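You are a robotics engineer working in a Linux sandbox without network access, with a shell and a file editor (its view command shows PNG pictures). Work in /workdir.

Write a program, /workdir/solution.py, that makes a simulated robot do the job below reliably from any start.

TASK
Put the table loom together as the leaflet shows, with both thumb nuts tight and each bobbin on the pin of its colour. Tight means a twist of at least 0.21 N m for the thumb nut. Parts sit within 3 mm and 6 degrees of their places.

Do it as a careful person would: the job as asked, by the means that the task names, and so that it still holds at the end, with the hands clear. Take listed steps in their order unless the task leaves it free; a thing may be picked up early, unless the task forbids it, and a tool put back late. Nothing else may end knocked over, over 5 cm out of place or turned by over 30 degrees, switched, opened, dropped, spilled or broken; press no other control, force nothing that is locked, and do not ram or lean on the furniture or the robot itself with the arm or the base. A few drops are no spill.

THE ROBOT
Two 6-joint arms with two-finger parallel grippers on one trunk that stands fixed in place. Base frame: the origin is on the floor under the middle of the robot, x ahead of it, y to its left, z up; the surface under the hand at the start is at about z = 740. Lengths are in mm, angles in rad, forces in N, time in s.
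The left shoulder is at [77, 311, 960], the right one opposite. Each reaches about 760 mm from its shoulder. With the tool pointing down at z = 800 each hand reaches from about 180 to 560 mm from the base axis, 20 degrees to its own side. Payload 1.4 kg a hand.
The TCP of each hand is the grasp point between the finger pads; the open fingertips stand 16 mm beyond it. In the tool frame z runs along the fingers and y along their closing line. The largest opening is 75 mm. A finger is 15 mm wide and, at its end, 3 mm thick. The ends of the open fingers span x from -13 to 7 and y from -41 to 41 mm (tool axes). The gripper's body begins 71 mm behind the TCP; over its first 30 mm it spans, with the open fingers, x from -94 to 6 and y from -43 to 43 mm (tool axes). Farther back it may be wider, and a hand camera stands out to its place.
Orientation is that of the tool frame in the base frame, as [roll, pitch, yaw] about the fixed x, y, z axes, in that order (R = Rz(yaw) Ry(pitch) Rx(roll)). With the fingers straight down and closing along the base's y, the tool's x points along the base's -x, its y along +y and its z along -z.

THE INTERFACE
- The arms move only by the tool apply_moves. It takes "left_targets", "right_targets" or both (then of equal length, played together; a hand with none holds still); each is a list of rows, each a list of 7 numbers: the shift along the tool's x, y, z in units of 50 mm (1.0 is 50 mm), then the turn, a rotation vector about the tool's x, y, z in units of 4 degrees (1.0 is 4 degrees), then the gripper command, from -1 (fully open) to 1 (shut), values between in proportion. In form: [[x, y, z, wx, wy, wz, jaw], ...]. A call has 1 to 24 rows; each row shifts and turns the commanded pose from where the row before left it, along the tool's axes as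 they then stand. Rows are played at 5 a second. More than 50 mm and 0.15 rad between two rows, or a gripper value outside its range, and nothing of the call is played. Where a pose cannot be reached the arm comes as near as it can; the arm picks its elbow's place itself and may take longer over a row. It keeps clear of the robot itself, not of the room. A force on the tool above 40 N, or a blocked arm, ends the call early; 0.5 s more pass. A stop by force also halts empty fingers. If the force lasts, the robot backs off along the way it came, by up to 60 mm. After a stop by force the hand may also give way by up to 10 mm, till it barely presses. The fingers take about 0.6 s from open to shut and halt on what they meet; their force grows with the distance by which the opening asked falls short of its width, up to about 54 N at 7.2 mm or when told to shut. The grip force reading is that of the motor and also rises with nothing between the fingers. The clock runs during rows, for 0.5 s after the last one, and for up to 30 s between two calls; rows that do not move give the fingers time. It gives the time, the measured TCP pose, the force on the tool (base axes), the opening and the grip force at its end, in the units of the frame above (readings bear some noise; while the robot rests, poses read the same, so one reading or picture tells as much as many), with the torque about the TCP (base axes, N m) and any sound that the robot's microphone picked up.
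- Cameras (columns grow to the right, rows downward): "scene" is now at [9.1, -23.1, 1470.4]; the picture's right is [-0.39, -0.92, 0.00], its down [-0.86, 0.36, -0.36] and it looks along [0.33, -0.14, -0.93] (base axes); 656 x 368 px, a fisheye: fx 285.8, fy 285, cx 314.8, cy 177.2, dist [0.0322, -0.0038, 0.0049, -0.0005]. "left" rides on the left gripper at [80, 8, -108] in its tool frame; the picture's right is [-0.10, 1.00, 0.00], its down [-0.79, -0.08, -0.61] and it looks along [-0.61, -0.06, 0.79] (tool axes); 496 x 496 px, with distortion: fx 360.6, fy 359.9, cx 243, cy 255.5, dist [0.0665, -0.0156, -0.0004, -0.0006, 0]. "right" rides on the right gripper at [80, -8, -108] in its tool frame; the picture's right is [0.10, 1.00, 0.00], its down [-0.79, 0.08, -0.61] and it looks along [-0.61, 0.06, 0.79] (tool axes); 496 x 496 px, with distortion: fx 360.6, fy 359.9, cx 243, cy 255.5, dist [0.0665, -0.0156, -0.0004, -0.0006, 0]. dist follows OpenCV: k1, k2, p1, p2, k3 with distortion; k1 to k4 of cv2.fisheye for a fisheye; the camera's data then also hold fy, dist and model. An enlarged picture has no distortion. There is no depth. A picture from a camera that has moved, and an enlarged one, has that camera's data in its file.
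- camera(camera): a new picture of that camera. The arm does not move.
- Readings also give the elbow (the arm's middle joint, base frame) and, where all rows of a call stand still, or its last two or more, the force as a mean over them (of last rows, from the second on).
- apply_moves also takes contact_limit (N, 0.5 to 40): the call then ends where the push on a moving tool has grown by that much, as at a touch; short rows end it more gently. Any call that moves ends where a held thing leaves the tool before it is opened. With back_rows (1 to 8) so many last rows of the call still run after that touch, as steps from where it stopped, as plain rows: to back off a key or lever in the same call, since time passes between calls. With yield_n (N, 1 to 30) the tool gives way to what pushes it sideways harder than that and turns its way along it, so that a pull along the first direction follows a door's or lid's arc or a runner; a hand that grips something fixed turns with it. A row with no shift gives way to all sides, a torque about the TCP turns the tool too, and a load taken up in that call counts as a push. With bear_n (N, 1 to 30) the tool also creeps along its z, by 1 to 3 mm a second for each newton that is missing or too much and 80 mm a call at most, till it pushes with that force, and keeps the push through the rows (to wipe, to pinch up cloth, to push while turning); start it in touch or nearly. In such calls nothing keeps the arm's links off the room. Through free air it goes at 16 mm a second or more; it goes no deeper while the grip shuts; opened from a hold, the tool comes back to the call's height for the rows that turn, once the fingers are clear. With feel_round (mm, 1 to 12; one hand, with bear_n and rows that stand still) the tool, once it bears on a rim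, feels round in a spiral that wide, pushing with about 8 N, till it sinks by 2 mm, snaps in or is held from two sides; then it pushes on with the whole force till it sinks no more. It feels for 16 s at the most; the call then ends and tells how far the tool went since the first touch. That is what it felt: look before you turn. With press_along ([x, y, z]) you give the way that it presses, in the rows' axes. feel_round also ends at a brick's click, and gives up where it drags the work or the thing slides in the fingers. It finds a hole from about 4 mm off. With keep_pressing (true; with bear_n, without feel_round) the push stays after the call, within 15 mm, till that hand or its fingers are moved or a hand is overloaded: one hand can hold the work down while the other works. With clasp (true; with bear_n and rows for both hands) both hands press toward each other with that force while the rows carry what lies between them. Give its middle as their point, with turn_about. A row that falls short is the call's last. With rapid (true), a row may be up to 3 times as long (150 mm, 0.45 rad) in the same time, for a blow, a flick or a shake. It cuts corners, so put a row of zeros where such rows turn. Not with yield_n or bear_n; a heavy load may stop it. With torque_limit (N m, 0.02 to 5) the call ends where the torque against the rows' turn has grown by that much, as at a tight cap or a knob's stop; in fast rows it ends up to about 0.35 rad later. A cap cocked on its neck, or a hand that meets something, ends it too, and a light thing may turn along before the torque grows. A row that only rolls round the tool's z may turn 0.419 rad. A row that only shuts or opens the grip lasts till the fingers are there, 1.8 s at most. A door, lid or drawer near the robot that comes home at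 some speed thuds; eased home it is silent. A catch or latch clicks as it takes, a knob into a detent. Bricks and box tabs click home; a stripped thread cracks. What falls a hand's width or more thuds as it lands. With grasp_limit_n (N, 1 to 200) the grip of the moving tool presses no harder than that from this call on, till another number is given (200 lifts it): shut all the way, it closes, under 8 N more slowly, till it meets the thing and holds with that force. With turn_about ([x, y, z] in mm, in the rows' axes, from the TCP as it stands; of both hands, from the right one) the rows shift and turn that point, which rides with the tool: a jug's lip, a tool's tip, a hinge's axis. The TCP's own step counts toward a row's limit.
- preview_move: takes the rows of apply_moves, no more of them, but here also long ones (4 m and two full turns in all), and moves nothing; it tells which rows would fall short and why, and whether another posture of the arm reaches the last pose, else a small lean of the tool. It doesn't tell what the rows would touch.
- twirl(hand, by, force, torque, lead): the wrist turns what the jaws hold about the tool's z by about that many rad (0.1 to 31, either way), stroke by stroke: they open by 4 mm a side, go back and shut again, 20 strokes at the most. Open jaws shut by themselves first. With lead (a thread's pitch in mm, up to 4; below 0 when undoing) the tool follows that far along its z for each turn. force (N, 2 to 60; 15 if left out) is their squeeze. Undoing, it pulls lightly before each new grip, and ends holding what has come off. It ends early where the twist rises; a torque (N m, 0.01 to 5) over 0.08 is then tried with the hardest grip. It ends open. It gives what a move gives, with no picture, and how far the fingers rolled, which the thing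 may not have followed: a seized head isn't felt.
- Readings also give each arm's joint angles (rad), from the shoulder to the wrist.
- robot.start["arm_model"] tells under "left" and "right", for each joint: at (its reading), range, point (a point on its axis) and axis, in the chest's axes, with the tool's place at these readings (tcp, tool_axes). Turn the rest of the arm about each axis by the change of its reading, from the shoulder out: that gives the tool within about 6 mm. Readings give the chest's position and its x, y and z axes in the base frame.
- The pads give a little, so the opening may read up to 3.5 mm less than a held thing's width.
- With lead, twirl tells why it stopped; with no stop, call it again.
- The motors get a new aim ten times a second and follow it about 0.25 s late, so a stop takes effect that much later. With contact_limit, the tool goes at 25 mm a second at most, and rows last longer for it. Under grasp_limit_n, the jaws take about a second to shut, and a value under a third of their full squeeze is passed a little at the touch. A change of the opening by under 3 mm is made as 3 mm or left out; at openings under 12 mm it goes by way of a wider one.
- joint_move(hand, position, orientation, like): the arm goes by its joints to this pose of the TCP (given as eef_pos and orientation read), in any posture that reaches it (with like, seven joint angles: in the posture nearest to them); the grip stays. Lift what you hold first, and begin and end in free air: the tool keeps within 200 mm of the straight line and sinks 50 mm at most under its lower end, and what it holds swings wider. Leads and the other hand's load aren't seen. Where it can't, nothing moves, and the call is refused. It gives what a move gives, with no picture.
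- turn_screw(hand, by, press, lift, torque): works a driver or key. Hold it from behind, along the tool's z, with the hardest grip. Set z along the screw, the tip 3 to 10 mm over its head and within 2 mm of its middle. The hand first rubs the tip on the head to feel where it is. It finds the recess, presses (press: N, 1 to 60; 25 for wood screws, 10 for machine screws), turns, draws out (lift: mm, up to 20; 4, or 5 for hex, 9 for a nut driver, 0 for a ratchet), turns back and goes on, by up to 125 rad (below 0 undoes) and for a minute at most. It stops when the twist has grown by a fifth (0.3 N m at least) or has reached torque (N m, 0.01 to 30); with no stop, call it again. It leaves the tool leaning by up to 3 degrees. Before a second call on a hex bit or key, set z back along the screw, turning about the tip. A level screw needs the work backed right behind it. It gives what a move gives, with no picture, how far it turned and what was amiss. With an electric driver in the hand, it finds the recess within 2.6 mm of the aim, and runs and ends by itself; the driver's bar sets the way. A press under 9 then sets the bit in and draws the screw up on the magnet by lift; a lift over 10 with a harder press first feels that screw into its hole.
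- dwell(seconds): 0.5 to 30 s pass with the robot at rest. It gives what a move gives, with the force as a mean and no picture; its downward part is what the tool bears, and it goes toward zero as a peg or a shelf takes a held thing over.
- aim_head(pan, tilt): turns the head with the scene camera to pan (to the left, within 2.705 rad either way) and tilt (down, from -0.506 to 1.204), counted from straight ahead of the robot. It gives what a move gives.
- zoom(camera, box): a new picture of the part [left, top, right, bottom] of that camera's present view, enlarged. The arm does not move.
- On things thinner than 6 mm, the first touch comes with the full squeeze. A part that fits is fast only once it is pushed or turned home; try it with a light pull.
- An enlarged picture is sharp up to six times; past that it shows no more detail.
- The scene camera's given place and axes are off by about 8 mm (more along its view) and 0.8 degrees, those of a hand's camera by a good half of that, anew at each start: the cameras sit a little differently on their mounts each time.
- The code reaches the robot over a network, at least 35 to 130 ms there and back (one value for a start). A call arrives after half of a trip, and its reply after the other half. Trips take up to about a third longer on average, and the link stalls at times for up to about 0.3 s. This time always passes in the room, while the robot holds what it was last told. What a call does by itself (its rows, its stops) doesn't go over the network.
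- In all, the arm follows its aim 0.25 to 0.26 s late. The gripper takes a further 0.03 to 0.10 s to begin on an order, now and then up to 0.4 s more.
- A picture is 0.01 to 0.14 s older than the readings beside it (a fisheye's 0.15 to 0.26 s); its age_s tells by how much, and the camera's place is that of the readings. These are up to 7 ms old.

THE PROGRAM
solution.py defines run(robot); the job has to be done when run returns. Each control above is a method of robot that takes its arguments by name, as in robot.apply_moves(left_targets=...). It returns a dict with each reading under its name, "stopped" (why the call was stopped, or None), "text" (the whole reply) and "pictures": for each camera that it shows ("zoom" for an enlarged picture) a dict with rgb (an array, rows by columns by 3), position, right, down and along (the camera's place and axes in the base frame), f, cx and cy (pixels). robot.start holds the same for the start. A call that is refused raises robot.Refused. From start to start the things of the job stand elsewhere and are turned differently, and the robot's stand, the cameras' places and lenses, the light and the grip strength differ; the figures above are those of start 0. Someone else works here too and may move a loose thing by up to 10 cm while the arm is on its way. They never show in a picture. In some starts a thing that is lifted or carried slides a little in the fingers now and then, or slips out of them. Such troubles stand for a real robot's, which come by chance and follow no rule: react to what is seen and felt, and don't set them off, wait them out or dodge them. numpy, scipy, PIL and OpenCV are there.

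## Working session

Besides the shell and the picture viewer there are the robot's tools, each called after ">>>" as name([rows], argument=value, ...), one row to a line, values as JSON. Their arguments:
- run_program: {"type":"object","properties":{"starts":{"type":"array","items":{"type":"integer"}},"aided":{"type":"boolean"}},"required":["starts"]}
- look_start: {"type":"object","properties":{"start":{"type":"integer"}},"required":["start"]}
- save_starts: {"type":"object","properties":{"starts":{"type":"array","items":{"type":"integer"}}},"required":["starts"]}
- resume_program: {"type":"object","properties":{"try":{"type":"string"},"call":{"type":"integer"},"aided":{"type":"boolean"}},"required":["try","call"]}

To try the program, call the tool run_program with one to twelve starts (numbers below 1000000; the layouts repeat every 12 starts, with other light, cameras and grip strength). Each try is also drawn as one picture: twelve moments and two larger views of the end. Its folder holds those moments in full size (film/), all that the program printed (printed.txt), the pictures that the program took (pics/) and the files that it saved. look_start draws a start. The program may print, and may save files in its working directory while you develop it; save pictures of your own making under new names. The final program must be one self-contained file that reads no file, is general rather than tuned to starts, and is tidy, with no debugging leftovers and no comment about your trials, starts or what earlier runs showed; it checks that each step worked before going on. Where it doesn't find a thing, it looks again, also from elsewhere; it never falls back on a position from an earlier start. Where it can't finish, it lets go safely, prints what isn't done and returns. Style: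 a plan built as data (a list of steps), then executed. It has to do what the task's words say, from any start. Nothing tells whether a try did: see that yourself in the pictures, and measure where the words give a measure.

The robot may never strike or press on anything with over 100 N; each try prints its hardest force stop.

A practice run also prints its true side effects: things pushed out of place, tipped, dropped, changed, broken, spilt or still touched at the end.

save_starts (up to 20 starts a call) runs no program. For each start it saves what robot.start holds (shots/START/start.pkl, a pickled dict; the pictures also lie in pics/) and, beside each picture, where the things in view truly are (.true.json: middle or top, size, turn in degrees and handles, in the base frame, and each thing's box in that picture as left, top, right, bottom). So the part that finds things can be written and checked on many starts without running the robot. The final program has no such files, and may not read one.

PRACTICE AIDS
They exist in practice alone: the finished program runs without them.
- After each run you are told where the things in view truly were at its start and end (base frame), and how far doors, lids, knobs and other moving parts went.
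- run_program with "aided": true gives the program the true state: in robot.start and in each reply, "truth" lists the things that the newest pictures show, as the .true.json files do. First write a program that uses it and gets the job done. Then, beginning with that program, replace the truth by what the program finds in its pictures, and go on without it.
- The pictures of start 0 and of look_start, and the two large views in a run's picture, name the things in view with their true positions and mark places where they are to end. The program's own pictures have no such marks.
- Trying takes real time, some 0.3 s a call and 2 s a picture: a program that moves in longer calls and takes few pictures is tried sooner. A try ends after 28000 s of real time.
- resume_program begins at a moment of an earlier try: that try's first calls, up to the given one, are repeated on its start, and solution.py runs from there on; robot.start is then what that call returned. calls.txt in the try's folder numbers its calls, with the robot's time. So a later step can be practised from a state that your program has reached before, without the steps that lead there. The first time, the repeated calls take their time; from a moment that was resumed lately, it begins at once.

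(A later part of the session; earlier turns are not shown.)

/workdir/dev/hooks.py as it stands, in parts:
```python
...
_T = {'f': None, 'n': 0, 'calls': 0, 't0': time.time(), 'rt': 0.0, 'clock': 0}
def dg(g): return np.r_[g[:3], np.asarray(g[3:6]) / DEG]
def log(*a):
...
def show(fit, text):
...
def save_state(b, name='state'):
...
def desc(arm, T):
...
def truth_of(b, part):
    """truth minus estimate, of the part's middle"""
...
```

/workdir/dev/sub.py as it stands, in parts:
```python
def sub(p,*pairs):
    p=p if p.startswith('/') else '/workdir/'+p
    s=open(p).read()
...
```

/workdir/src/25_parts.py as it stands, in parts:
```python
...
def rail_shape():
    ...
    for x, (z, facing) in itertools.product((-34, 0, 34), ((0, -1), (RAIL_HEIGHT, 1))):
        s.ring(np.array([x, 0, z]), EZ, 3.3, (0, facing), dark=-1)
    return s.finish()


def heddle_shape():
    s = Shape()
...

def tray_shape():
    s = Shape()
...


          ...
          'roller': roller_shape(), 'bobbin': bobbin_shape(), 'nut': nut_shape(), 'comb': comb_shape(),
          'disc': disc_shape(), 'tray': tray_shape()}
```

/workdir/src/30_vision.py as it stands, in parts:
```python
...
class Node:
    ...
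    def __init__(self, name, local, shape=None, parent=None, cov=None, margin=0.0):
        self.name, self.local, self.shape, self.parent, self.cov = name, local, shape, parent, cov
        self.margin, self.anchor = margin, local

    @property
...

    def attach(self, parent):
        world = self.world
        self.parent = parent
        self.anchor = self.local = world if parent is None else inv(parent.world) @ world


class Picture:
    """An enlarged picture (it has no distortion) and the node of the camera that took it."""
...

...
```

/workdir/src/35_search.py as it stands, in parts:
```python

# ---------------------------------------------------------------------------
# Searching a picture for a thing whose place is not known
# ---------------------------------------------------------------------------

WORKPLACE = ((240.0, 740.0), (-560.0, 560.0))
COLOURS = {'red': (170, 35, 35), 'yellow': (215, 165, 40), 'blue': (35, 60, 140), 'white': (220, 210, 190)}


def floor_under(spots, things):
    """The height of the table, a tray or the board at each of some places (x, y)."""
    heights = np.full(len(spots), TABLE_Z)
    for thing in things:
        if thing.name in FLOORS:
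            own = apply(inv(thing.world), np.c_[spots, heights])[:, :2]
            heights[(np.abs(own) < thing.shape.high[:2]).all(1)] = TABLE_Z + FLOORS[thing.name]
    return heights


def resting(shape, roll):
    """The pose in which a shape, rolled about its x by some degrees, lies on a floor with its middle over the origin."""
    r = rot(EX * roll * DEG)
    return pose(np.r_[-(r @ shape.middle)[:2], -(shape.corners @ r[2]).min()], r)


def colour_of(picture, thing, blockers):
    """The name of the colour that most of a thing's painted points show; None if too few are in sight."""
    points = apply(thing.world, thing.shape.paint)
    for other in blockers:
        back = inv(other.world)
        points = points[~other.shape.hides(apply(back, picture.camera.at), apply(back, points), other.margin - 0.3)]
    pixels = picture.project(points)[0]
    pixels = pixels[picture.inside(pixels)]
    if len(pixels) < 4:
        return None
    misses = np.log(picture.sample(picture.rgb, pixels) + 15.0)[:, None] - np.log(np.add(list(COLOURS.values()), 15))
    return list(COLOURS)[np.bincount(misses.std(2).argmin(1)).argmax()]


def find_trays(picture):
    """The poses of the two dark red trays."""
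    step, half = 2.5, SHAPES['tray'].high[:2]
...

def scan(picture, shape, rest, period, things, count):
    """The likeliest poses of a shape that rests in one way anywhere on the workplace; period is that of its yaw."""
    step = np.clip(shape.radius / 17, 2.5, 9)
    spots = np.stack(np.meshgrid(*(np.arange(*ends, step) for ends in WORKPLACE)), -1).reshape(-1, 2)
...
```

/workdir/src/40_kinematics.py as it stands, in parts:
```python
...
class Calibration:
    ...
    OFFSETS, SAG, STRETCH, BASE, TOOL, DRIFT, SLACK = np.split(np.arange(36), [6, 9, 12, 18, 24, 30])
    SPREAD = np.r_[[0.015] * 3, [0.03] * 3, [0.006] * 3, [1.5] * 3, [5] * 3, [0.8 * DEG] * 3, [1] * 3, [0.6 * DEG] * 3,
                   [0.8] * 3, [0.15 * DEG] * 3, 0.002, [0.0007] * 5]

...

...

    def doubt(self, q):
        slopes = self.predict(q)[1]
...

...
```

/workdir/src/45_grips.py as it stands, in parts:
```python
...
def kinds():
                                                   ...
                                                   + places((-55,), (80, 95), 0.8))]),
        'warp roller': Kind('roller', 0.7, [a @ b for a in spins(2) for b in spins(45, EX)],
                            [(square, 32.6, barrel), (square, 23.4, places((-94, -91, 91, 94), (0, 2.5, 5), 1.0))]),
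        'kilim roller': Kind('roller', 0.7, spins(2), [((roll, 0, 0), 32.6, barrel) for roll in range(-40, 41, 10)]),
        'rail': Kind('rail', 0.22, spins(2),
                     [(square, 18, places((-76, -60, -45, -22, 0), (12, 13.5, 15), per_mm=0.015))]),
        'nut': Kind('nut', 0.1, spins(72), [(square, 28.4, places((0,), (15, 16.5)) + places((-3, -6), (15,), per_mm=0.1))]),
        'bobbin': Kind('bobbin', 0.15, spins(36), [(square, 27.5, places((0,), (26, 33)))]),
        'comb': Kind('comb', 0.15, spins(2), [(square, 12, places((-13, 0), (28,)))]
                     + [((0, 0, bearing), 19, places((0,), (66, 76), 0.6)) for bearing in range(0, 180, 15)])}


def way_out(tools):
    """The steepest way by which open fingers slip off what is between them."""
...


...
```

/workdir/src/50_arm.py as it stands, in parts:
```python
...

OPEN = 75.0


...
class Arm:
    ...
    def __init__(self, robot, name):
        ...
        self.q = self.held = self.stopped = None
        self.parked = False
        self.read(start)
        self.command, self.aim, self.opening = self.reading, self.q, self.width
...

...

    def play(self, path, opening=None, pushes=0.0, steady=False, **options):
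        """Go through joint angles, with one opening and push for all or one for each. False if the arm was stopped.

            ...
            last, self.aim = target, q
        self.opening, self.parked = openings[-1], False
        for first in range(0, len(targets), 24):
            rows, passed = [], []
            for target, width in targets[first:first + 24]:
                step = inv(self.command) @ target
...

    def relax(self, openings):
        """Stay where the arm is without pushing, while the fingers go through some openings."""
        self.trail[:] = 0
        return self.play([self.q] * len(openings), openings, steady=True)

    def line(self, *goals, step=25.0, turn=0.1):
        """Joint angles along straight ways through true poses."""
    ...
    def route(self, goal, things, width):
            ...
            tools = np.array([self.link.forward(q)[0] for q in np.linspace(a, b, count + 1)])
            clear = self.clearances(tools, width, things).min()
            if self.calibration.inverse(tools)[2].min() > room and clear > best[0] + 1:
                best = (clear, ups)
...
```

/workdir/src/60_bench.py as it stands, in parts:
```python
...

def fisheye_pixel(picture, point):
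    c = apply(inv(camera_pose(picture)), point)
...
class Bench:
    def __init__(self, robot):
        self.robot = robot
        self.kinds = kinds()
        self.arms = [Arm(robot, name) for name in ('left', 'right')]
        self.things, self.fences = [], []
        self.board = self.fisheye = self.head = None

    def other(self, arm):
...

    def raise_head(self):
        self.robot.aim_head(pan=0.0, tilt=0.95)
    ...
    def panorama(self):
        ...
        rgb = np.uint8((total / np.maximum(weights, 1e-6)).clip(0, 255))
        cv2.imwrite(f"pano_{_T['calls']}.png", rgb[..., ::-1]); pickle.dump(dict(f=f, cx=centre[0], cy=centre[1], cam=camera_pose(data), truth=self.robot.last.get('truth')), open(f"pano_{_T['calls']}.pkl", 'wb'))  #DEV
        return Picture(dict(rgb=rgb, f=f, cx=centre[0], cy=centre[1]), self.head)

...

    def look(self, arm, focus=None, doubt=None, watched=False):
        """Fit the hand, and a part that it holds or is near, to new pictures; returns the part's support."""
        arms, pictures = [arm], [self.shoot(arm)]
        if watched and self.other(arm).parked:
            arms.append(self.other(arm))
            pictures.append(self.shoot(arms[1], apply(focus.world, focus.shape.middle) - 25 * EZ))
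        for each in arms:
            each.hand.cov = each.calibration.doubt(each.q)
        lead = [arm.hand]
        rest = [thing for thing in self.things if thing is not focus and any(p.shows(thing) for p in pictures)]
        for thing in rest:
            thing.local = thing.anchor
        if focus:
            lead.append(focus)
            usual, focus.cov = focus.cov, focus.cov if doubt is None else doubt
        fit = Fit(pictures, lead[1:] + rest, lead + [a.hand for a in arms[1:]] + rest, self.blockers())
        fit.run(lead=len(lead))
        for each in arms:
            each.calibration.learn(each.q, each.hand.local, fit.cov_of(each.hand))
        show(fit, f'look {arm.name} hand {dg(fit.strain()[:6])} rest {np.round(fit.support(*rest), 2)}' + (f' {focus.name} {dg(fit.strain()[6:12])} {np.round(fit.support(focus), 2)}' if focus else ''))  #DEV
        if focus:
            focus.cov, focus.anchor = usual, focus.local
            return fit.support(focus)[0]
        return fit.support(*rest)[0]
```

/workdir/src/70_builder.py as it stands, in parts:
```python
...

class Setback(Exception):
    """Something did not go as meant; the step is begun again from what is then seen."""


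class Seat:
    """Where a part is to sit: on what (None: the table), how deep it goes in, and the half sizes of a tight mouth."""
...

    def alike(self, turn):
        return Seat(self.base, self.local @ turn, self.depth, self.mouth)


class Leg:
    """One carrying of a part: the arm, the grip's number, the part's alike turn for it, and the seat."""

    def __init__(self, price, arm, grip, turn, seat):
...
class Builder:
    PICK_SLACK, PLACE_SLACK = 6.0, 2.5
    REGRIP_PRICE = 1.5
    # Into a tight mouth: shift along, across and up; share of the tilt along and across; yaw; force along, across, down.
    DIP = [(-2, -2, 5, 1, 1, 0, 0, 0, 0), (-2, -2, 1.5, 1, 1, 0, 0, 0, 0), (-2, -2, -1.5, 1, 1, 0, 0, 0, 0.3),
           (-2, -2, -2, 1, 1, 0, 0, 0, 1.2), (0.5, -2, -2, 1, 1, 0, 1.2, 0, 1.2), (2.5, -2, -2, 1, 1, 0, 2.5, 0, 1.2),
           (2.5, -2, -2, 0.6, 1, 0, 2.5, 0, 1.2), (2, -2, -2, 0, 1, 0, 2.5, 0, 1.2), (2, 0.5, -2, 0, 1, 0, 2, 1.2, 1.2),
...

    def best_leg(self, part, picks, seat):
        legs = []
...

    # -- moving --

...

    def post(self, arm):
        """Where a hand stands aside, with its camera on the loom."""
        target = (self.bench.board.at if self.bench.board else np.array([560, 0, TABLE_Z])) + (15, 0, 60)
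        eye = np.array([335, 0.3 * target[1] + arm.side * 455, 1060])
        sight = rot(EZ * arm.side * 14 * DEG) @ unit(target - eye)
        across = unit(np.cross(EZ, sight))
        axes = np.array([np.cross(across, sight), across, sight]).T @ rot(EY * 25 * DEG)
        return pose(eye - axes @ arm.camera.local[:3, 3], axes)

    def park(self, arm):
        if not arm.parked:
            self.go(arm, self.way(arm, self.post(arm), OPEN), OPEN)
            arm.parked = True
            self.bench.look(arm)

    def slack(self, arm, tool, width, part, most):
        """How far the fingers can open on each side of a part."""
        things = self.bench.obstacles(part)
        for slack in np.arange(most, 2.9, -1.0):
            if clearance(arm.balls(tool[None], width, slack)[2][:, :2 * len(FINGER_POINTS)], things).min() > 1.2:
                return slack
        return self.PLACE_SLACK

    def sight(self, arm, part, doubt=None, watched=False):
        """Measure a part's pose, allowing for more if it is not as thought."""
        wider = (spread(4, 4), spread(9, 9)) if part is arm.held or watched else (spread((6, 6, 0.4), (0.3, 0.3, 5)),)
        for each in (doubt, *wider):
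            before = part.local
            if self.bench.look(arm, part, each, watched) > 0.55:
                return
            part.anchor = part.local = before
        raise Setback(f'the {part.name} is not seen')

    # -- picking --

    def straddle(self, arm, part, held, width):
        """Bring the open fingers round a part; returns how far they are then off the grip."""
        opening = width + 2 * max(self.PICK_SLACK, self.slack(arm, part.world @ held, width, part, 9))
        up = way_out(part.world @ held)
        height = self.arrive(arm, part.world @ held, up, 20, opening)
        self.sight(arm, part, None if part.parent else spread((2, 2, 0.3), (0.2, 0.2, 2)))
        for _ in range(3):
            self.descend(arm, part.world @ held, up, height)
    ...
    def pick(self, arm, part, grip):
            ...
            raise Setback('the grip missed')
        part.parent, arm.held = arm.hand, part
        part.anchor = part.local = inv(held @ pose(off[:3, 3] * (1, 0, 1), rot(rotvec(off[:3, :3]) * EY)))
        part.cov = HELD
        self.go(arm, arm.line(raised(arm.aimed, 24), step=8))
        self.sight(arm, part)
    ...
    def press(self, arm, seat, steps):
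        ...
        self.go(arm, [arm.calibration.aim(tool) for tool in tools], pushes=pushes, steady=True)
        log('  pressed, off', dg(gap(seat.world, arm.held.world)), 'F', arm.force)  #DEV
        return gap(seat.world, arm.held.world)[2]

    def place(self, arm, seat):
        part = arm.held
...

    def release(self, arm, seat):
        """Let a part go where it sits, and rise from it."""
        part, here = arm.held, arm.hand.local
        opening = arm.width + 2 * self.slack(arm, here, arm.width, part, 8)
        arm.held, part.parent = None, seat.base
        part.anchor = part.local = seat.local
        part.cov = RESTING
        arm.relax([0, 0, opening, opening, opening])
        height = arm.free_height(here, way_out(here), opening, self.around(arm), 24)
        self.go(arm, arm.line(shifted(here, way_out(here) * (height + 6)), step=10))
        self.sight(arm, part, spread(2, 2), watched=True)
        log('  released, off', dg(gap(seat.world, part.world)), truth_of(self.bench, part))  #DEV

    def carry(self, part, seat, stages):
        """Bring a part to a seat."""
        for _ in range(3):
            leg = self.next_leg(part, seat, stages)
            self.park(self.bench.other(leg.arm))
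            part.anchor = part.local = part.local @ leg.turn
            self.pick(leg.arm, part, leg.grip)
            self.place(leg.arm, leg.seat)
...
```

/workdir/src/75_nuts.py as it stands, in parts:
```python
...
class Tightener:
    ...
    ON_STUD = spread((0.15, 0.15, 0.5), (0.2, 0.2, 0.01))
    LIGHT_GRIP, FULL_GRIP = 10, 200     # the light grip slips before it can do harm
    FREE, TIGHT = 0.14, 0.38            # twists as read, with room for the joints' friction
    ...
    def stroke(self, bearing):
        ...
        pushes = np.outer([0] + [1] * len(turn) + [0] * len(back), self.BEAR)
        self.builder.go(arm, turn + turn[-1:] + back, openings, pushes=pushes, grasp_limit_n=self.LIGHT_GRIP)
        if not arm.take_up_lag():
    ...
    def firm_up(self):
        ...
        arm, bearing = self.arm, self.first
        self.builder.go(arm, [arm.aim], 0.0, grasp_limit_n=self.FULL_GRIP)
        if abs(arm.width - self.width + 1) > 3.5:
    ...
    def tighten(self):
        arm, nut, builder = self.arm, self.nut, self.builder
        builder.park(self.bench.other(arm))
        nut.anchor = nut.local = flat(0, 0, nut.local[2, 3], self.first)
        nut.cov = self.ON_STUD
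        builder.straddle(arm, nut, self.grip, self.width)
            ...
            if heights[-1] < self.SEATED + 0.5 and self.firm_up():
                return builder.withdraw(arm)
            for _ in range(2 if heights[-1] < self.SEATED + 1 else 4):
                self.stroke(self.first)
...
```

```bash
cd /workdir && python3 - <<'E'
import sys; sys.path.insert(0,'dev')
from sub import *
sub('src/25_parts.py',
("s.ring(np.array([x, 0, z]), EZ, 3.3, (0, facing), dark=-1)\n    return s.finish()\n\n\ndef heddle","s.ring(np.array([x, 0, z]), EZ, 3.3, (0, facing), dark=-1, weight=2.5)\n    return s.finish()\n\n\ndef heddle"),
("""def tray_shape():""","""def leaflet_shape():
    \"\"\"The room that is left to the leaflet, behind the board.\"\"\"
    s = Shape()
    s.block((152, 220), (-185, 185), (0, 260))
    return s.finish()


def tray_shape():"""),
("""          'disc': disc_shape(), 'tray': tray_shape()}""","""          'disc': disc_shape(), 'leaflet': leaflet_shape(), 'tray': tray_shape()}

# How many there are of each part, and how it can lie: its roll, and the period of its yaw then, in degrees.
STOCK = {'side': 2, 'heddle': 1, 'roller': 2, 'rail': 2, 'comb': 1, 'bobbin': 3, 'nut': 2}
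LIES = {'board': {0: 360}, 'side': {0: 180, 90: 360}, 'heddle': {0: 180, 90: 360}, 'roller': {0: 180},
        'rail': {0: 180, 90: 180}, 'comb': {0: 180, 90: 360}, 'bobbin': {0: 0, 90: 180},
        'nut': {0: 0, 180: 0, 90: 360}}"""))
sub('src/35_search.py',
("""def scan(picture, shape, rest, period, things, count):
    \"\"\"The likeliest poses of a shape that rests in one way anywhere on the workplace; period is that of its yaw.\"\"\"
""","""def scan(picture, name, roll, things, count):
    \"\"\"The likeliest poses of a thing that lies in one way anywhere on the workplace.\"\"\"
    shape, period = SHAPES[name], LIES[name][roll] * DEG
    rest = resting(shape, roll)
"""))
sub('src/30_vision.py',
("""class Picture:""","""class Thing(Node):
    \"\"\"A thing on the table. Its anchor is the pose at which it was last measured.\"\"\"

    def __init__(self, name, local, cov=None, parent=None):
        super().__init__(name, local, SHAPES[name], parent, cov)
        self.anchor = local
        self.colour = self.step = None
        self.tight = False

    @property
    def kind(self):
        return KINDS.get((self.name, self.colour)) or KINDS[self.name]

    @property
    def middle(self):
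        return apply(self.world, self.shape.middle)

    def put(self, local, parent):
        self.anchor, self.local, self.parent = local, local, parent

    def attach(self, parent):
        self.put(self.world if parent is None else inv(parent.world) @ self.world, parent)


class Picture:"""),
("""        self.name, self.local, self.shape, self.parent, self.cov = name, local, shape, parent, cov
        self.margin, self.anchor = margin, local
""","""        self.name, self.local, self.shape = name, local, shape
        self.parent, self.cov, self.margin = parent, cov, margin
"""),
("""
    def attach(self, parent):
        world = self.world
        self.parent = parent
        self.anchor = self.local = world if parent is None else inv(parent.world) @ world
""",""))
sub('src/40_kinematics.py',
("""[1.5] * 3, [5] * 3, [0.8 * DEG] * 3, [1] * 3, [0.6 * DEG] * 3,
                   [0.8] * 3,""","""[1.5] * 3, 11, 11, 5, [0.9 * DEG] * 3, [1] * 3,
                   [0.6 * DEG] * 3, [0.8] * 3,"""))
sub('src/45_grips.py',
("'warp roller': Kind('roller', 0.7, [a @ b for a in spins(2) for b in spins(45, EX)],\n                            [","'roller': Kind('roller', 0.7, [a @ b for a in spins(2) for b in spins(45, EX)],\n                       ["),
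("'kilim roller': Kind('roller', 0.7, spins(2), [((roll, 0, 0), 32.6, barrel) for roll in range(-40, 41, 10)]),","('roller', 'red'): Kind('roller', 0.7, spins(2), [((roll, 0, 0), 32.6, barrel) for roll in range(-40, 41, 10)]),"),
("""        'nut': Kind('nut', 0.1, spins(72), [(square, 28.4, places((0,), (15, 16.5)) + places((-3, -6), (15,), per_mm=0.1))]),
""","""        'nut': Kind('nut', 0.1, spins(72),
                    [(square, 28.4, places((0,), (15, 16.5)) + places((-3, -6), (15,), per_mm=0.1)),
                     ((180, 0, 0), 28.4, places((0,), (-3.5, -7), 2.0))]),
"""),
("""def way_out(tools):""","""KINDS = kinds()


def way_out(tools):"""))
between('src/50_arm.py',"    def relax(","    def line(",'''    def relax(self, openings):
        """Stay where the arm is without pushing, while the fingers go through some openings."""
        self.trail[:] = 0
        return self.play([self.q] * len(openings), openings, steady=True)

''')
sub('src/50_arm.py',
("""    def play(self, path, opening=None, pushes=0.0, steady=False, **options):""","""    def play(self, path, opening=None, pushes=0.0, steady=False, squeeze=FULL_GRIP):"""),
("""OPEN = 75.0
""","""OPEN, FULL_GRIP = 75.0, 200
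"""),
("""        self.opening, self.parked = openings[-1], False
""","""        self.opening, self.parked = openings[-1], False
        options = {} if squeeze == self.squeeze == FULL_GRIP else {'grasp_limit_n': squeeze}
        self.squeeze = squeeze
"""),
("""        self.parked = False
        self.read(start)""","""        self.parked, self.squeeze = False, FULL_GRIP
        self.read(start)"""),
("""            clear = self.clearances(tools, width, things).min()
""","""            down = np.array(between(ups[1], goal, 12, 0.1))
            clear = min(self.clearances(tools, width, things).min(), self.clearances(down, width, things).min() + 8)
"""))
sub('src/60_bench.py',
("""        self.kinds = kinds()
""",""),
("""        self.things, self.fences = [], []
        self.board = self.fisheye = self.head = None
""","""        self.things, self.fences, self.lost, self.missed = [], [], [], set()
        self.board = self.fisheye = self.head = None
        self.pins = {}
"""),
("""    def raise_head(self):""","""    def lose(self, thing):
        \"\"\"A thing is no longer where it was thought to be.\"\"\"
        self.things.remove(thing)
        self.lost.append(thing)

    def raise_head(self):"""),
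("""        cv2.imwrite(f"pano_{_T['calls']}.png", rgb[..., ::-1]); pickle.dump(dict(f=f, cx=centre[0], cy=centre[1], cam=camera_pose(data), truth=self.robot.last.get('truth')), open(f"pano_{_T['calls']}.pkl", 'wb'))  #DEV
""","""        cv2.imwrite(f"pano_{_T['calls']}.jpg", rgb[..., ::-1], [1, 96]); pickle.dump(dict(f=f, cx=centre[0], cy=centre[1], cam=self.head.local, truth=self.robot.last.get('truth')), open(f"pano_{_T['calls']}.pkl", 'wb'))  #DEV
"""))
between('src/60_bench.py',"    def look(self",None,'''    def look(self, arm, focus=None, doubt=None, watched=False):
        """Fit the hand, and a part that it holds or is near, to new pictures. False if they do not fit."""
        arms, pictures = [arm], [self.shoot(arm)]
        if watched and self.other(arm).parked:
            arms.append(self.other(arm))
            pictures.append(self.shoot(arms[1], focus.middle - 25 * EZ))
        for each in arms:
            each.hand.cov = each.calibration.doubt(each.q)
        lead = [arm.hand]
        rest = [thing for thing in self.things if thing is not focus and any(p.shows(thing) for p in pictures)]
        for thing in rest:
            thing.local = thing.anchor
        if focus:
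            lead.append(focus)
            usual, focus.cov = focus.cov, focus.cov if doubt is None else doubt
        fit = Fit(pictures, lead[1:] + rest, lead + [a.hand for a in arms[1:]] + rest, self.blockers())
        fit.run(lead=len(lead))
        show(fit, f'look {arm.name} hand {dg(fit.strain()[:6])} rest {np.round(fit.support(*rest), 2)}' + (f' {focus.name} {dg(fit.strain()[6:12])} {np.round(fit.support(focus), 2)}' if focus else '') + ''.join(f' !{t.name} {fit.support(t)[0]:.2f}/{fit.support(t)[1]:.0f}' for t in rest if fit.support(t)[0] < 0.4 and fit.support(t)[1] > 10))  #DEV
        self.missed = {thing for thing in rest if fit.support(thing)[0] < 0.25 and fit.support(thing)[1] > 20}
        good = fit.support(focus)[0] > 0.55 if focus else fit.support(*rest)[0] > 0.45
        for each in arms if good else ():
            each.calibration.learn(each.q, each.hand.local, fit.cov_of(each.hand))
        if not good:
            fit.place(fit.prior)
        if focus:
            focus.cov, focus.anchor = usual, focus.local
        return good
''')
open('src/65_survey.py','w').write('''

# ---------------------------------------------------------------------------
# Surveying the table, with both hands standing aside
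# ---------------------------------------------------------------------------

class Surveyor:
    FOUND, ASTRAY, STEADY = spread((4, 4, 1), (0.3, 0.3, 3)), spread(7, 9), spread(1, 0.1)
    BOARD = spread((0.3, 0.3, 0.01), (0.01, 0.01, 0.1))

    def __init__(self, bench):
        self.bench = bench

    def count(self, name):
        return sum(thing.name == name for thing in self.bench.things)

    def missing(self):
        return [name for name, count in STOCK.items() if self.count(name) < count]

    def overlaps(self, part):
        points = apply(part.world, part.shape.corners * 0.6 + part.shape.middle * 0.4)
        points = np.linspace(points, part.middle, 4).reshape(-1, 3)
        return clearance(np.pad(points, ((0, 0), (0, 1))), self.bench.obstacles(part)) < -1.5

    def guesses(self, view, name, rolls):
        """Things of a name that a picture seems to show, with their support, the best first."""
        found = []
        for roll in rolls:
            for place in scan(view, name, roll, self.bench.things, 8):
                thing = Thing(name, place, self.FOUND)
                fit = Fit([view.cut(thing, 40)], [thing], [thing], self.bench.blockers()).run(count=2)
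                share, count = fit.support(thing)
                found.append((share * count / (count + 3), thing))
        return sorted(found, key=lambda pair: -pair[0])

    def find_board(self, view):
        bench = self.bench
        tried, head = [], bench.head.local
        for place in scan(view, 'board', 0, [], 3):
            board = Thing('board', place, spread((30, 30, 0.1), (0.02, 0.02, 3)))
            fit = Fit([view.cut(board, 40)], [board], [board, bench.head], bench.blockers()).run(count=2)
            tried.append((fit.support(board)[0], board.local, bench.head.local))
            bench.head.local = head
        support, place, head = max(tried, key=lambda each: each[0])
        log(f'  board {support:.2f} at', place[:3, 3])  #DEV
        if support < (0.4 if bench.board else 0.7):
            raise Setback('the board is not seen')
        bench.head.local = head
        bench.board = bench.board or Thing('board', place, self.BOARD)
        bench.board.put(place, None)
        bench.things.append(bench.board)

    def find_trays(self, view):
        trays = [Thing('tray', place, RESTING) for place in find_trays(view)]
        self.bench.things = [thing for thing in self.bench.things if thing.name != 'tray'] + trays

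    def settle(self, view):
        """Fit the head's camera and all things to a picture; returns those that it does not show at their places."""
        bench = self.bench
        fit = Fit([view], bench.things, [bench.head] + bench.things, bench.blockers())
        fit.refine()
        show(fit, 'survey ' + ' '.join(f'{t.name[:3]} {fit.support(t)[0]:.2f}' for t in bench.things if t.name != 'tray') + f' head {dg(fit.strain()[:6])}')  #DEV
        bench.head.cov = self.STEADY
        return [thing for thing in bench.things
                if fit.support(thing)[1] > 8 and fit.support(thing)[0] < (0.45 if thing.step else 0.58)]

    def take_stock(self, view):
        """Find everything for the first time, standing as it was laid out."""
        bench = self.bench
        self.find_board(view)
        self.find_trays(view)
        bench.fences = [Thing('leaflet', bench.board.local)]
        for y in PIN_YS:
            disc = Thing('disc', flat(PIN_X, y, BOARD_TOP), parent=bench.board)
            bench.pins[colour_of(view, disc, bench.blockers())] = disc
        for name, count in STOCK.items():
            for support, part in self.guesses(view, name, [0]):
                if support > 0.6 and self.count(name) < count and not self.overlaps(part):
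                    bench.things.append(part)
                    part.colour = colour_of(view, part, bench.blockers())
        self.settle(view)
        for thing in bench.things:
            thing.anchor, thing.cov = thing.local, self.BOARD if thing is bench.board else RESTING

    def check_stock(self, view):
        """Give up the things that are no longer where they were."""
        bench = self.bench
        for thing in bench.things:
            thing.local = thing.anchor
        gone = self.settle(view)
        if bench.board in gone:
            bench.things.remove(bench.board)
            try:
                self.find_board(view)
            except Setback:
                bench.things.append(bench.board)
                raise
            gone = self.settle(view)
        self.find_trays(view)
        for part in gone:
            if part.name in STOCK:
                log('  gone:', part.name, part.colour, part.at)  #DEV
                bench.lose(part)

    def examine(self, view, part):
        """Measure a part's whole pose with all three cameras; returns its support."""
        bench = self.bench
        pictures = [view.cut(part, 50)] + [bench.shoot(arm, part.middle, part.shape.radius + 45) for arm in bench.arms]
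        part.cov = self.ASTRAY
        fit = Fit(pictures, [part], [part], bench.blockers()).run(count=5)
        share, count = fit.support(part)
        show(fit, f'examine {part.name} {share:.2f}/{count:.0f} at {part.middle} lean {lean_of(part.world) / DEG:.0f} moved {dg(fit.strain())} overlap {self.overlaps(part)} {truth_of(bench, part)}')  #DEV
        colours = (colour_of(picture, part, bench.blockers() + [part]) for picture in pictures)
        part.colour = next(filter(None, colours), part.colour)
        return 0.0 if self.overlaps(part) else share * count / (count + 6)

    def admit(self, part):
        """Take a part that is found again into the stock. If it has not moved, it keeps its role."""
        bench = self.bench
        part.cov = spread(1, 1)
        lost = [old for old in bench.lost if old.name == part.name]
        old = min(lost, key=lambda each: np.linalg.norm(each.middle - part.middle), default=None)
        if old:
            bench.lost.remove(old)
        if old and old.step and np.linalg.norm(old.middle - part.middle) < 5:
            part = old
        part.attach(part.parent)
        bench.things.append(part)

    def seek(self, views, name):
        """Find one more part of a name: near where one was, or else lying anywhere. False if there is none."""
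        for old in self.bench.lost:
            part = Thing(name, old.world)
            if old.name == name and self.examine(views[0], part) > 0.55:
                self.admit(part)
                return True
        for view in views:
            guesses = [pair for pair in self.guesses(view, name, LIES[name]) if not self.overlaps(pair[1])]
            log('  guesses', [(round(s, 2), p.middle.round().tolist(), round(lean_of(p.world) / DEG)) for s, p in guesses[:4]])  #DEV
            tried = [(self.examine(views[0], part), part) for support, part in guesses[:4]
                     if support > max(0.35, guesses[0][0] - 0.2)]
            support, part = max(tried, key=lambda pair: pair[0], default=(0, None))
            if support > 0.5:
                self.admit(part)
                return True
        return False

    def survey(self):
        """Bring all poses up to date; returns the names of the parts that are not found."""
        bench = self.bench
        views = [bench.panorama()]
        (self.check_stock if bench.board else self.take_stock)(views[0])
        for arm in bench.arms:
            if not bench.look(arm):
                arm.calibration.forget()
                if not bench.look(arm):
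                    raise Setback(f"the {arm.name} hand's camera does not find the table")
        if self.missing():
            views += [bench.shoot(arm) for arm in bench.arms]
        for name in self.missing():
            while name in self.missing() and self.seek(views, name):
                pass
        return self.missing()
''')
sub('src/35_search.py',
("""    points = apply(thing.world, thing.shape.paint)
""","""    points = apply(thing.world, np.reshape(thing.shape.paint, (-1, 3)))
"""))
sub('src/40_kinematics.py',
("""    def doubt(self, q):""","""    def forget(self):
        \"\"\"Trust what was learnt no more than what was known at first.\"\"\"
        self.cov = np.diag(self.SPREAD ** 2)

    def doubt(self, q):"""))
E
grep -n "Setback(Exception" -B6 -A3 src/70_builder.py | head -5
```

```text
1-
2-
3-# ---------------------------------------------------------------------------
4-# Picking and placing
5-# ---------------------------------------------------------------------------
```

```bash
cd /workdir && python3 - <<'E'
import sys; sys.path.insert(0,'dev')
from sub import *
p='src/70_builder.py'
sub(p,
('''class Setback(Exception):
    """Something did not go as meant; the step is begun again from what is then seen."""


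''',''),
('''    def alike(self, turn):
        return Seat(self.base, self.local @ turn, self.depth, self.mouth)
''','''    def alike(self, turn):
        return Seat(self.base, self.local @ turn, self.depth, self.mouth)

    def holds(self, part):
        offs = (gap(self.world @ turn, part.world) for turn in part.kind.alike)
        return any(np.linalg.norm(off[:3]) < 2.8 and np.linalg.norm(off[3:]) < 7 * DEG for off in offs)
'''),
('''    REGRIP_PRICE = 1.5
''','''    REGRIP_PRICE = 1.5
    SPOTS = ((380, 0), (330, 100), (330, -100), (290, 0), (300, 200), (300, -200))    # free table, to put things down
    POSTS = ((335, 455, 1060), (235, 480, 1090))                                      # where the cameras stand aside
'''),
('''        self.bench = bench

''','''        self.bench = bench
        self.excused, self.stand = set(), 0

'''))
between(p,"    def best_leg(","    # -- moving --",'''    def rates(self, part, where, slack, rise):
        return [self.rate(arm, part, where, slack, rise) for arm in self.bench.arms]

    def best_leg(self, part, picks, puts, seat):
        legs = []
        for arm, (pick, turns), (put, ends) in zip(self.bench.arms, picks, puts):
            prices = pick + put + part.kind.prices
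            i = prices.argmin()
            legs.append(Leg(prices[i], arm, i, turns[i], seat.alike(ends[i])))
        return min(legs, key=lambda leg: leg.price)

    def free_spot(self, part):
        """A place on the table with room for a part."""
        balls = np.array([[(x, y, TABLE_Z + 60, 0)] for x, y in self.SPOTS], float)
        parts = [thing for thing in self.bench.obstacles(part) if thing.name in STOCK]
        room = [min((np.linalg.norm(thing.middle - ball[0, :3]) - thing.shape.radius for thing in parts), default=99)
                for ball in balls]
        return (*self.SPOTS[np.minimum(room, part.shape.radius + 15).argmax()], TABLE_Z)

    def stages(self, part, rolls):
        """Seats on the table at which a part can be gripped anew."""
        spot = self.free_spot(part)
        return [Seat(None, flat(*spot, yaw * DEG) @ resting(part.shape, roll))
                for roll in rolls for yaw in range(0, max(1, LIES[part.name][roll]), 30)]

    def next_leg(self, part, seat):
        """The first leg of the easiest way to a seat: straight there, or by places to grip anew."""
        picks = self.rates(part, part.world, self.PICK_SLACK, 35)
        puts = self.rates(part, seat.world, self.PLACE_SLACK, seat.depth + 22)
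        best = self.best_leg(part, picks, puts, seat)
        log(f'  direct {best.price:.1f}')  #DEV
        regrip = self.REGRIP_PRICE * (4 if part.name == 'roller' else 1)
        for rolls, enough in (([0], 2 * regrip + 2), (LIES[part.name], 30)):
            stages = self.stages(part, rolls) if best.price > enough else []
            rates = [self.rates(part, stage.world, self.PICK_SLACK, 35) for stage in stages]
            onward = [self.best_leg(part, rate, puts, seat).price for rate in rates]
            for stage, rate, price in zip(stages, rates, onward):
                further = min(self.best_leg(part, rate, to, seat).price + regrip + then for to, then in zip(rates, onward))
                leg = self.best_leg(part, picks, rate, stage)
                leg.price += regrip + min(price, further)
                best = min(best, leg, key=lambda each: each.price)
        if not np.isfinite(best.price):
            raise Setback(f'no grip brings the {part.name} to its place')
        log(f'  leg {best.price:.1f} {best.arm.name} pick', desc(best.arm, part.world @ best.turn @ part.kind.grips[best.grip]), 'put', desc(best.arm, best.seat.world @ part.kind.grips[best.grip]), 'grip', part.kind.grips[best.grip][:3, 3])  #DEV
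        return best

''')
between(p,"    def post(","    def slack(",'''    def post(self, arm):
        """Where a hand stands aside, with its camera on the loom."""
        target = (self.bench.board.at if self.bench.board else np.array([560, 0, TABLE_Z])) + (15, 0, 60)
        x, y, z = self.POSTS[self.stand % len(self.POSTS)]
        eye = np.array([x, 0.3 * target[1] + arm.side * y, z])
        sight = rot(EZ * arm.side * 14 * DEG) @ unit(target - eye)
        across = unit(np.cross(EZ, sight))
        axes = np.array([np.cross(across, sight), across, sight]).T @ rot(EY * 25 * DEG)
        return pose(eye - axes @ arm.camera.local[:3, 3], axes)

    def park(self, arm):
        """Send a hand to its post; False if it stands there already."""
        if arm.parked and distance(arm.hand.local, self.post(arm)) < 60:
            return False
        self.go(arm, self.way(arm, self.post(arm), OPEN), OPEN)
        arm.parked = True
        return True

    def set_watch(self, arm):
        """Have the other hand watch an arm's work."""
        if self.park(self.bench.other(arm)):
            self.bench.look(self.bench.other(arm))

    def withdraw(self, arm, part=None):
        """Open the fingers a little, if they are shut, and rise from what is between them."""
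        here, opening = arm.hand.local, arm.opening
        if opening == 0:
            opening = min(OPEN, arm.width + 2 * self.slack(arm, here, arm.width, part, 8))
        arm.relax([arm.opening] * 2 + [opening] * 3)
        height = arm.free_height(here, way_out(here), opening, self.around(arm), 24)
        self.go(arm, arm.line(shifted(here, way_out(here) * (height + 6)), step=10))

    def set_down(self, arm):
        """Put the held part on free table, in the way of lying that is nearest to how it is held."""
        part = arm.held
        seats = [stage.alike(turn) for stage in self.stages(part, LIES[part.name]) for turn in part.kind.alike]
        tools = np.array([seat.world for seat in seats]) @ inv(part.local)
        turning = np.arccos(np.clip(tools[:, 2, :3] @ arm.hand.local[2, :3], -1, 1))
        prices = arm.prices(tools, np.full(len(tools), arm.width), 3.0, self.around(arm), 30) + 12 * turning
        if np.isfinite(prices.min()):
            tool = tools[prices.argmin()]
            height = self.arrive(arm, tool, EZ, 14)
            self.bench.look(arm, part, spread(4, 4))
        else:
            tool = shifted(arm.hand.local, self.free_spot(part) - part.middle + 250 * EZ)
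            height = 250
        lowest = min(apply(tool @ part.local, part.shape.corners)[:, 2].min(),
                     apply(tool, FINGER_POINTS + EY * arm.width / 2)[:, 2].min(),
                     apply(tool, (FINGER_POINTS + EY * arm.width / 2) * (1, -1, 1))[:, 2].min())
        tool = raised(tool, TABLE_Z - lowest)
        if height == 250:
            height = self.arrive(arm, tool, EZ, 14)
        arm.play(arm.descent(tool, EZ, height))
        arm.held = None
        part.attach(None)

    def stand_back(self):
        """Empty both hands safely and send them to their posts."""
        for arm in self.bench.arms:
            part = arm.held
            if part and arm.width < 6:
                arm.held = None
                part.attach(None)
                self.bench.lose(part)
            elif part:
                self.set_down(arm)
            if arm.opening == 0 or arm.clearances(arm.hand.local[None], arm.width, self.bench.obstacles())[0] < 11:
                self.withdraw(arm, part)
        for arm in self.bench.arms:
            self.park(arm)

''')
between(p,"    def sight(","    # -- picking --",'''    def sight(self, arm, part, doubt=None, watched=False):
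        """Measure a part's pose, allowing for more if it is not as thought."""
        wider = (spread(4, 4), spread(9, 9)) if part is arm.held or watched else (spread((6, 6, 1), (1, 1, 5)),)
        if not any(self.bench.look(arm, part, each, watched) for each in (doubt, *wider)):
            raise Setback(f'the {part.name} is not seen')

    def check_neighbours(self):
        """Stop for a new survey if the last look missed a loose part."""
        missed = {thing for thing in self.bench.missed - self.excused if not thing.step}
        self.excused |= missed
        if missed:
            raise Setback(f'the {missed.pop().name} nearby is not seen')

''')
sub(p,
('''        self.sight(arm, part, None if part.parent else spread((2, 2, 0.3), (0.2, 0.2, 2)))
''','''        self.sight(arm, part, part.cov if part.step else part.cov + spread((2, 2, 0.2), (0.1, 0.1, 2)))
        self.check_neighbours()
'''),
('''        part.parent, arm.held = arm.hand, part
        part.anchor = part.local = inv(held @ pose(off[:3, 3] * (1, 0, 1), rot(rotvec(off[:3, :3]) * EY)))
        part.cov = HELD
''','''        part.put(inv(held @ pose(off[:3, 3] * (1, 0, 1), rot(rotvec(off[:3, :3]) * EY))), arm.hand)
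        arm.held, part.cov = part, HELD
'''),
('''        log('  pressed, off', dg(gap(seat.world, arm.held.world)), 'F', arm.force)  #DEV
''','''        log('  pressed, off', dg(gap(seat.world, arm.held.world)), 'F', arm.force)  #DEV
        self.sight(arm, arm.held, HELD + spread(1, 1), watched=True)
        log('  seen, off', dg(gap(seat.world, arm.held.world)), truth_of(self.bench, arm.held))  #DEV
'''))
between(p,"    def release(",None,'''    def release(self, arm, seat):
        """Let a part go where it sits, and rise from it."""
        part = arm.held
        part.put(seat.local, seat.base)
        arm.held, part.cov = None, RESTING
        self.withdraw(arm, part)
        self.sight(arm, part, spread(2, 2), watched=True)
        log('  released, off', dg(gap(seat.world, part.world)), truth_of(self.bench, part))  #DEV

    def carry(self, part, seat):
        """Bring a part to a seat."""
        for _ in range(4):
            leg = self.next_leg(part, seat)
            self.set_watch(leg.arm)
            part.put(part.local @ leg.turn, part.parent)
            self.pick(leg.arm, part, leg.grip)
            self.place(leg.arm, leg.seat)
            if leg.seat.base:
                return
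''')
sub('src/60_bench.py',
('''def fisheye_pixel(''','''class Setback(Exception):
    """Something did not go as meant; the step is begun again from what is then seen."""


def fisheye_pixel('''))
p='src/75_nuts.py'
sub(p,
("    LIGHT_GRIP, FULL_GRIP = 10, 200     # the light grip slips before it can do harm","    LIGHT_GRIP = 10                     # it slips before it can do harm"),
("pushes=pushes, grasp_limit_n=self.LIGHT_GRIP)","pushes=pushes, squeeze=self.LIGHT_GRIP)"),
("[arm.aim], 0.0, grasp_limit_n=self.FULL_GRIP)","[arm.aim], 0.0)"),
("""        builder.park(self.bench.other(arm))
        nut.anchor = nut.local = flat(0, 0, nut.local[2, 3], self.first)
""","""        builder.set_watch(arm)
        nut.put(flat(0, 0, nut.local[2, 3], self.first), nut.parent)
"""),
("""                return builder.withdraw(arm)
""","""                nut.tight = True
                return builder.withdraw(arm, nut)
"""))
open('src/90_plan.py','w').write('''

# ---------------------------------------------------------------------------
# The plan, in the leaflet's order
# ---------------------------------------------------------------------------

SUNK = BOARD_TOP - TENON
ROLLER_Z = SUNK + SIDE_TOP - NOTCH_DEPTH + AXLE
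ACROSS = 90 * DEG
ON_TOP = dict(at=flat(0, 0, SIDE_TOP), depth=STUD_TOP - SIDE_TOP)
ON_STUD = dict(at=flat(0, 0, STUD_TOP - 4), depth=4)
ON_PIN = dict(at=flat(0, 0, 0), depth=PIN_TOP - BOARD_TOP)

PLAN = [
    dict(fit='right side', part='side', on='board', at=flat(FRAME_X, -SIDE_Y, SUNK), depth=TENON, mouth=(65, 8)),
    dict(fit='left side', part='side', on='board', at=flat(FRAME_X, SIDE_Y, SUNK), depth=TENON, mouth=(65, 8)),
    dict(fit='heddle', part='heddle', on='board', at=flat(FRAME_X, 0, SUNK, ACROSS), depth=TENON, mouth=(5, 60)),
    dict(fit='warp roller', part='roller', colour='white', on='board',
         at=flat(FRAME_X + NOTCH_X, 0, ROLLER_Z, ACROSS), depth=NOTCH_DEPTH),
    dict(fit='kilim roller', part='roller', colour='red', on='board',
         at=flat(FRAME_X - NOTCH_X, 0, ROLLER_Z, ACROSS), depth=NOTCH_DEPTH),
    dict(fit='right rail', part='rail', on='right side', **ON_TOP),
    dict(fit='left rail', part='rail', on='left side', **ON_TOP),
    dict(fit='right nut', part='nut', on='right side', **ON_STUD),
    dict(tighten='right nut'),
    dict(fit='left nut', part='nut', on='left side', **ON_STUD),
    dict(tighten='left nut'),
    dict(fit='yellow bobbin', part='bobbin', colour='yellow', on='yellow pin', **ON_PIN),
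    dict(fit='blue bobbin', part='bobbin', colour='blue', on='blue pin', **ON_PIN),
    dict(fit='red bobbin', part='bobbin', colour='red', on='red pin', **ON_PIN),
    dict(fit='comb', part='comb', on='board', at=flat(PIN_X, COMB_Y, SUNK, ACROSS), depth=TENON, mouth=(6, 22)),
]


def title(step):
    return f"fit the {step['fit']}" if 'fit' in step else f"tighten the {step['tighten']}"


class Job:
    TRIES = 9

    def __init__(self, robot):
        self.bench = Bench(robot)
        self.builder, self.surveyor = Builder(self.bench), Surveyor(self.bench)

    def named(self, name):
        """The board, a pin, or the part that a step has fitted; None if there is none."""
        bench = self.bench
        return {'board': bench.board, **bench.pins, **{thing.step: thing for thing in bench.things}}.get(name)

    def seat(self, step):
        if not self.named(step['on']):
            raise Setback(f"the {step['on']} is not seen")
        return Seat(self.named(step['on']), step['at'], step['depth'], step.get('mouth'))

    def parts_for(self, step):
        return [thing for thing in self.bench.things
                if thing.name == step['part'] and thing.colour == step.get('colour') and not thing.step]

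    def is_done(self, step):
        """Whether a step is done; a part that is seen to sit in its seat is taken as fitted from then on."""
        if 'tighten' in step:
            return bool(self.named(step['tighten'])) and self.named(step['tighten']).tight
        if self.named(step['on']) and not self.named(step['fit']):
            seat = self.seat(step)
            for part in filter(seat.holds, self.parts_for(step)):
                part.attach(seat.base)
                part.step = step['fit']
        return bool(self.named(step['fit']))

    def undone(self):
        return [step for step in PLAN if not self.is_done(step)]

    def execute(self, step):
        if 'tighten' in step:
            return Tightener(self.builder, self.named(step['tighten'])).tighten()
        seat, parts = self.seat(step), self.parts_for(step)
        if not parts:
            raise Setback(f"the {step['fit']} is not found")
        self.builder.carry(min(parts, key=lambda part: np.linalg.norm(part.at - seat.world[:3, 3])), seat)
        if not self.is_done(step):
            raise Setback(f"the {step['fit']} does not sit in its place")
        self.builder.excused.clear()

    def look_round(self):
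        """Survey the table with the hands out of the way, and again from elsewhere if a part is not found."""
        for _ in range(len(Builder.POSTS)):
            self.builder.stand_back()
            if not self.surveyor.survey():
                return
            self.builder.stand += 1

    def work(self):
        bench, failures = self.bench, 0
        bench.raise_head()
        for arm in bench.arms:
            bench.find_mount(arm)
        while failures < self.TRIES:
            try:
                self.look_round()
                steps = self.undone()
                save_state(self)  #DEV
                if not steps:
                    return
                log('STEP', title(steps[0]))  #DEV
                self.execute(steps[0])
                failures = 0
            except (Setback, bench.robot.Refused) as setback:
                print(f'Setback: {setback}')
                log('SETBACK', setback)  #DEV
                failures += 1

    def finish(self):
        for _ in range(3):
            try:
                self.builder.stand_back()
                break
            except (Setback, self.bench.robot.Refused) as setback:
                print(f'Setback while letting go: {setback}')
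        steps = self.undone()
        print('Not done: ' + ', '.join(map(title, steps)) if steps else 'The loom is put together.')


def run(robot):
    job = Job(robot)
    job.work()
    job.finish()
''')
sub('src/65_survey.py',("bench.pins[colour_of(view, disc, bench.blockers())] = disc","bench.pins[f'{colour_of(view, disc, bench.blockers())} pin'] = disc"))
E
```

```text
(no output)
```

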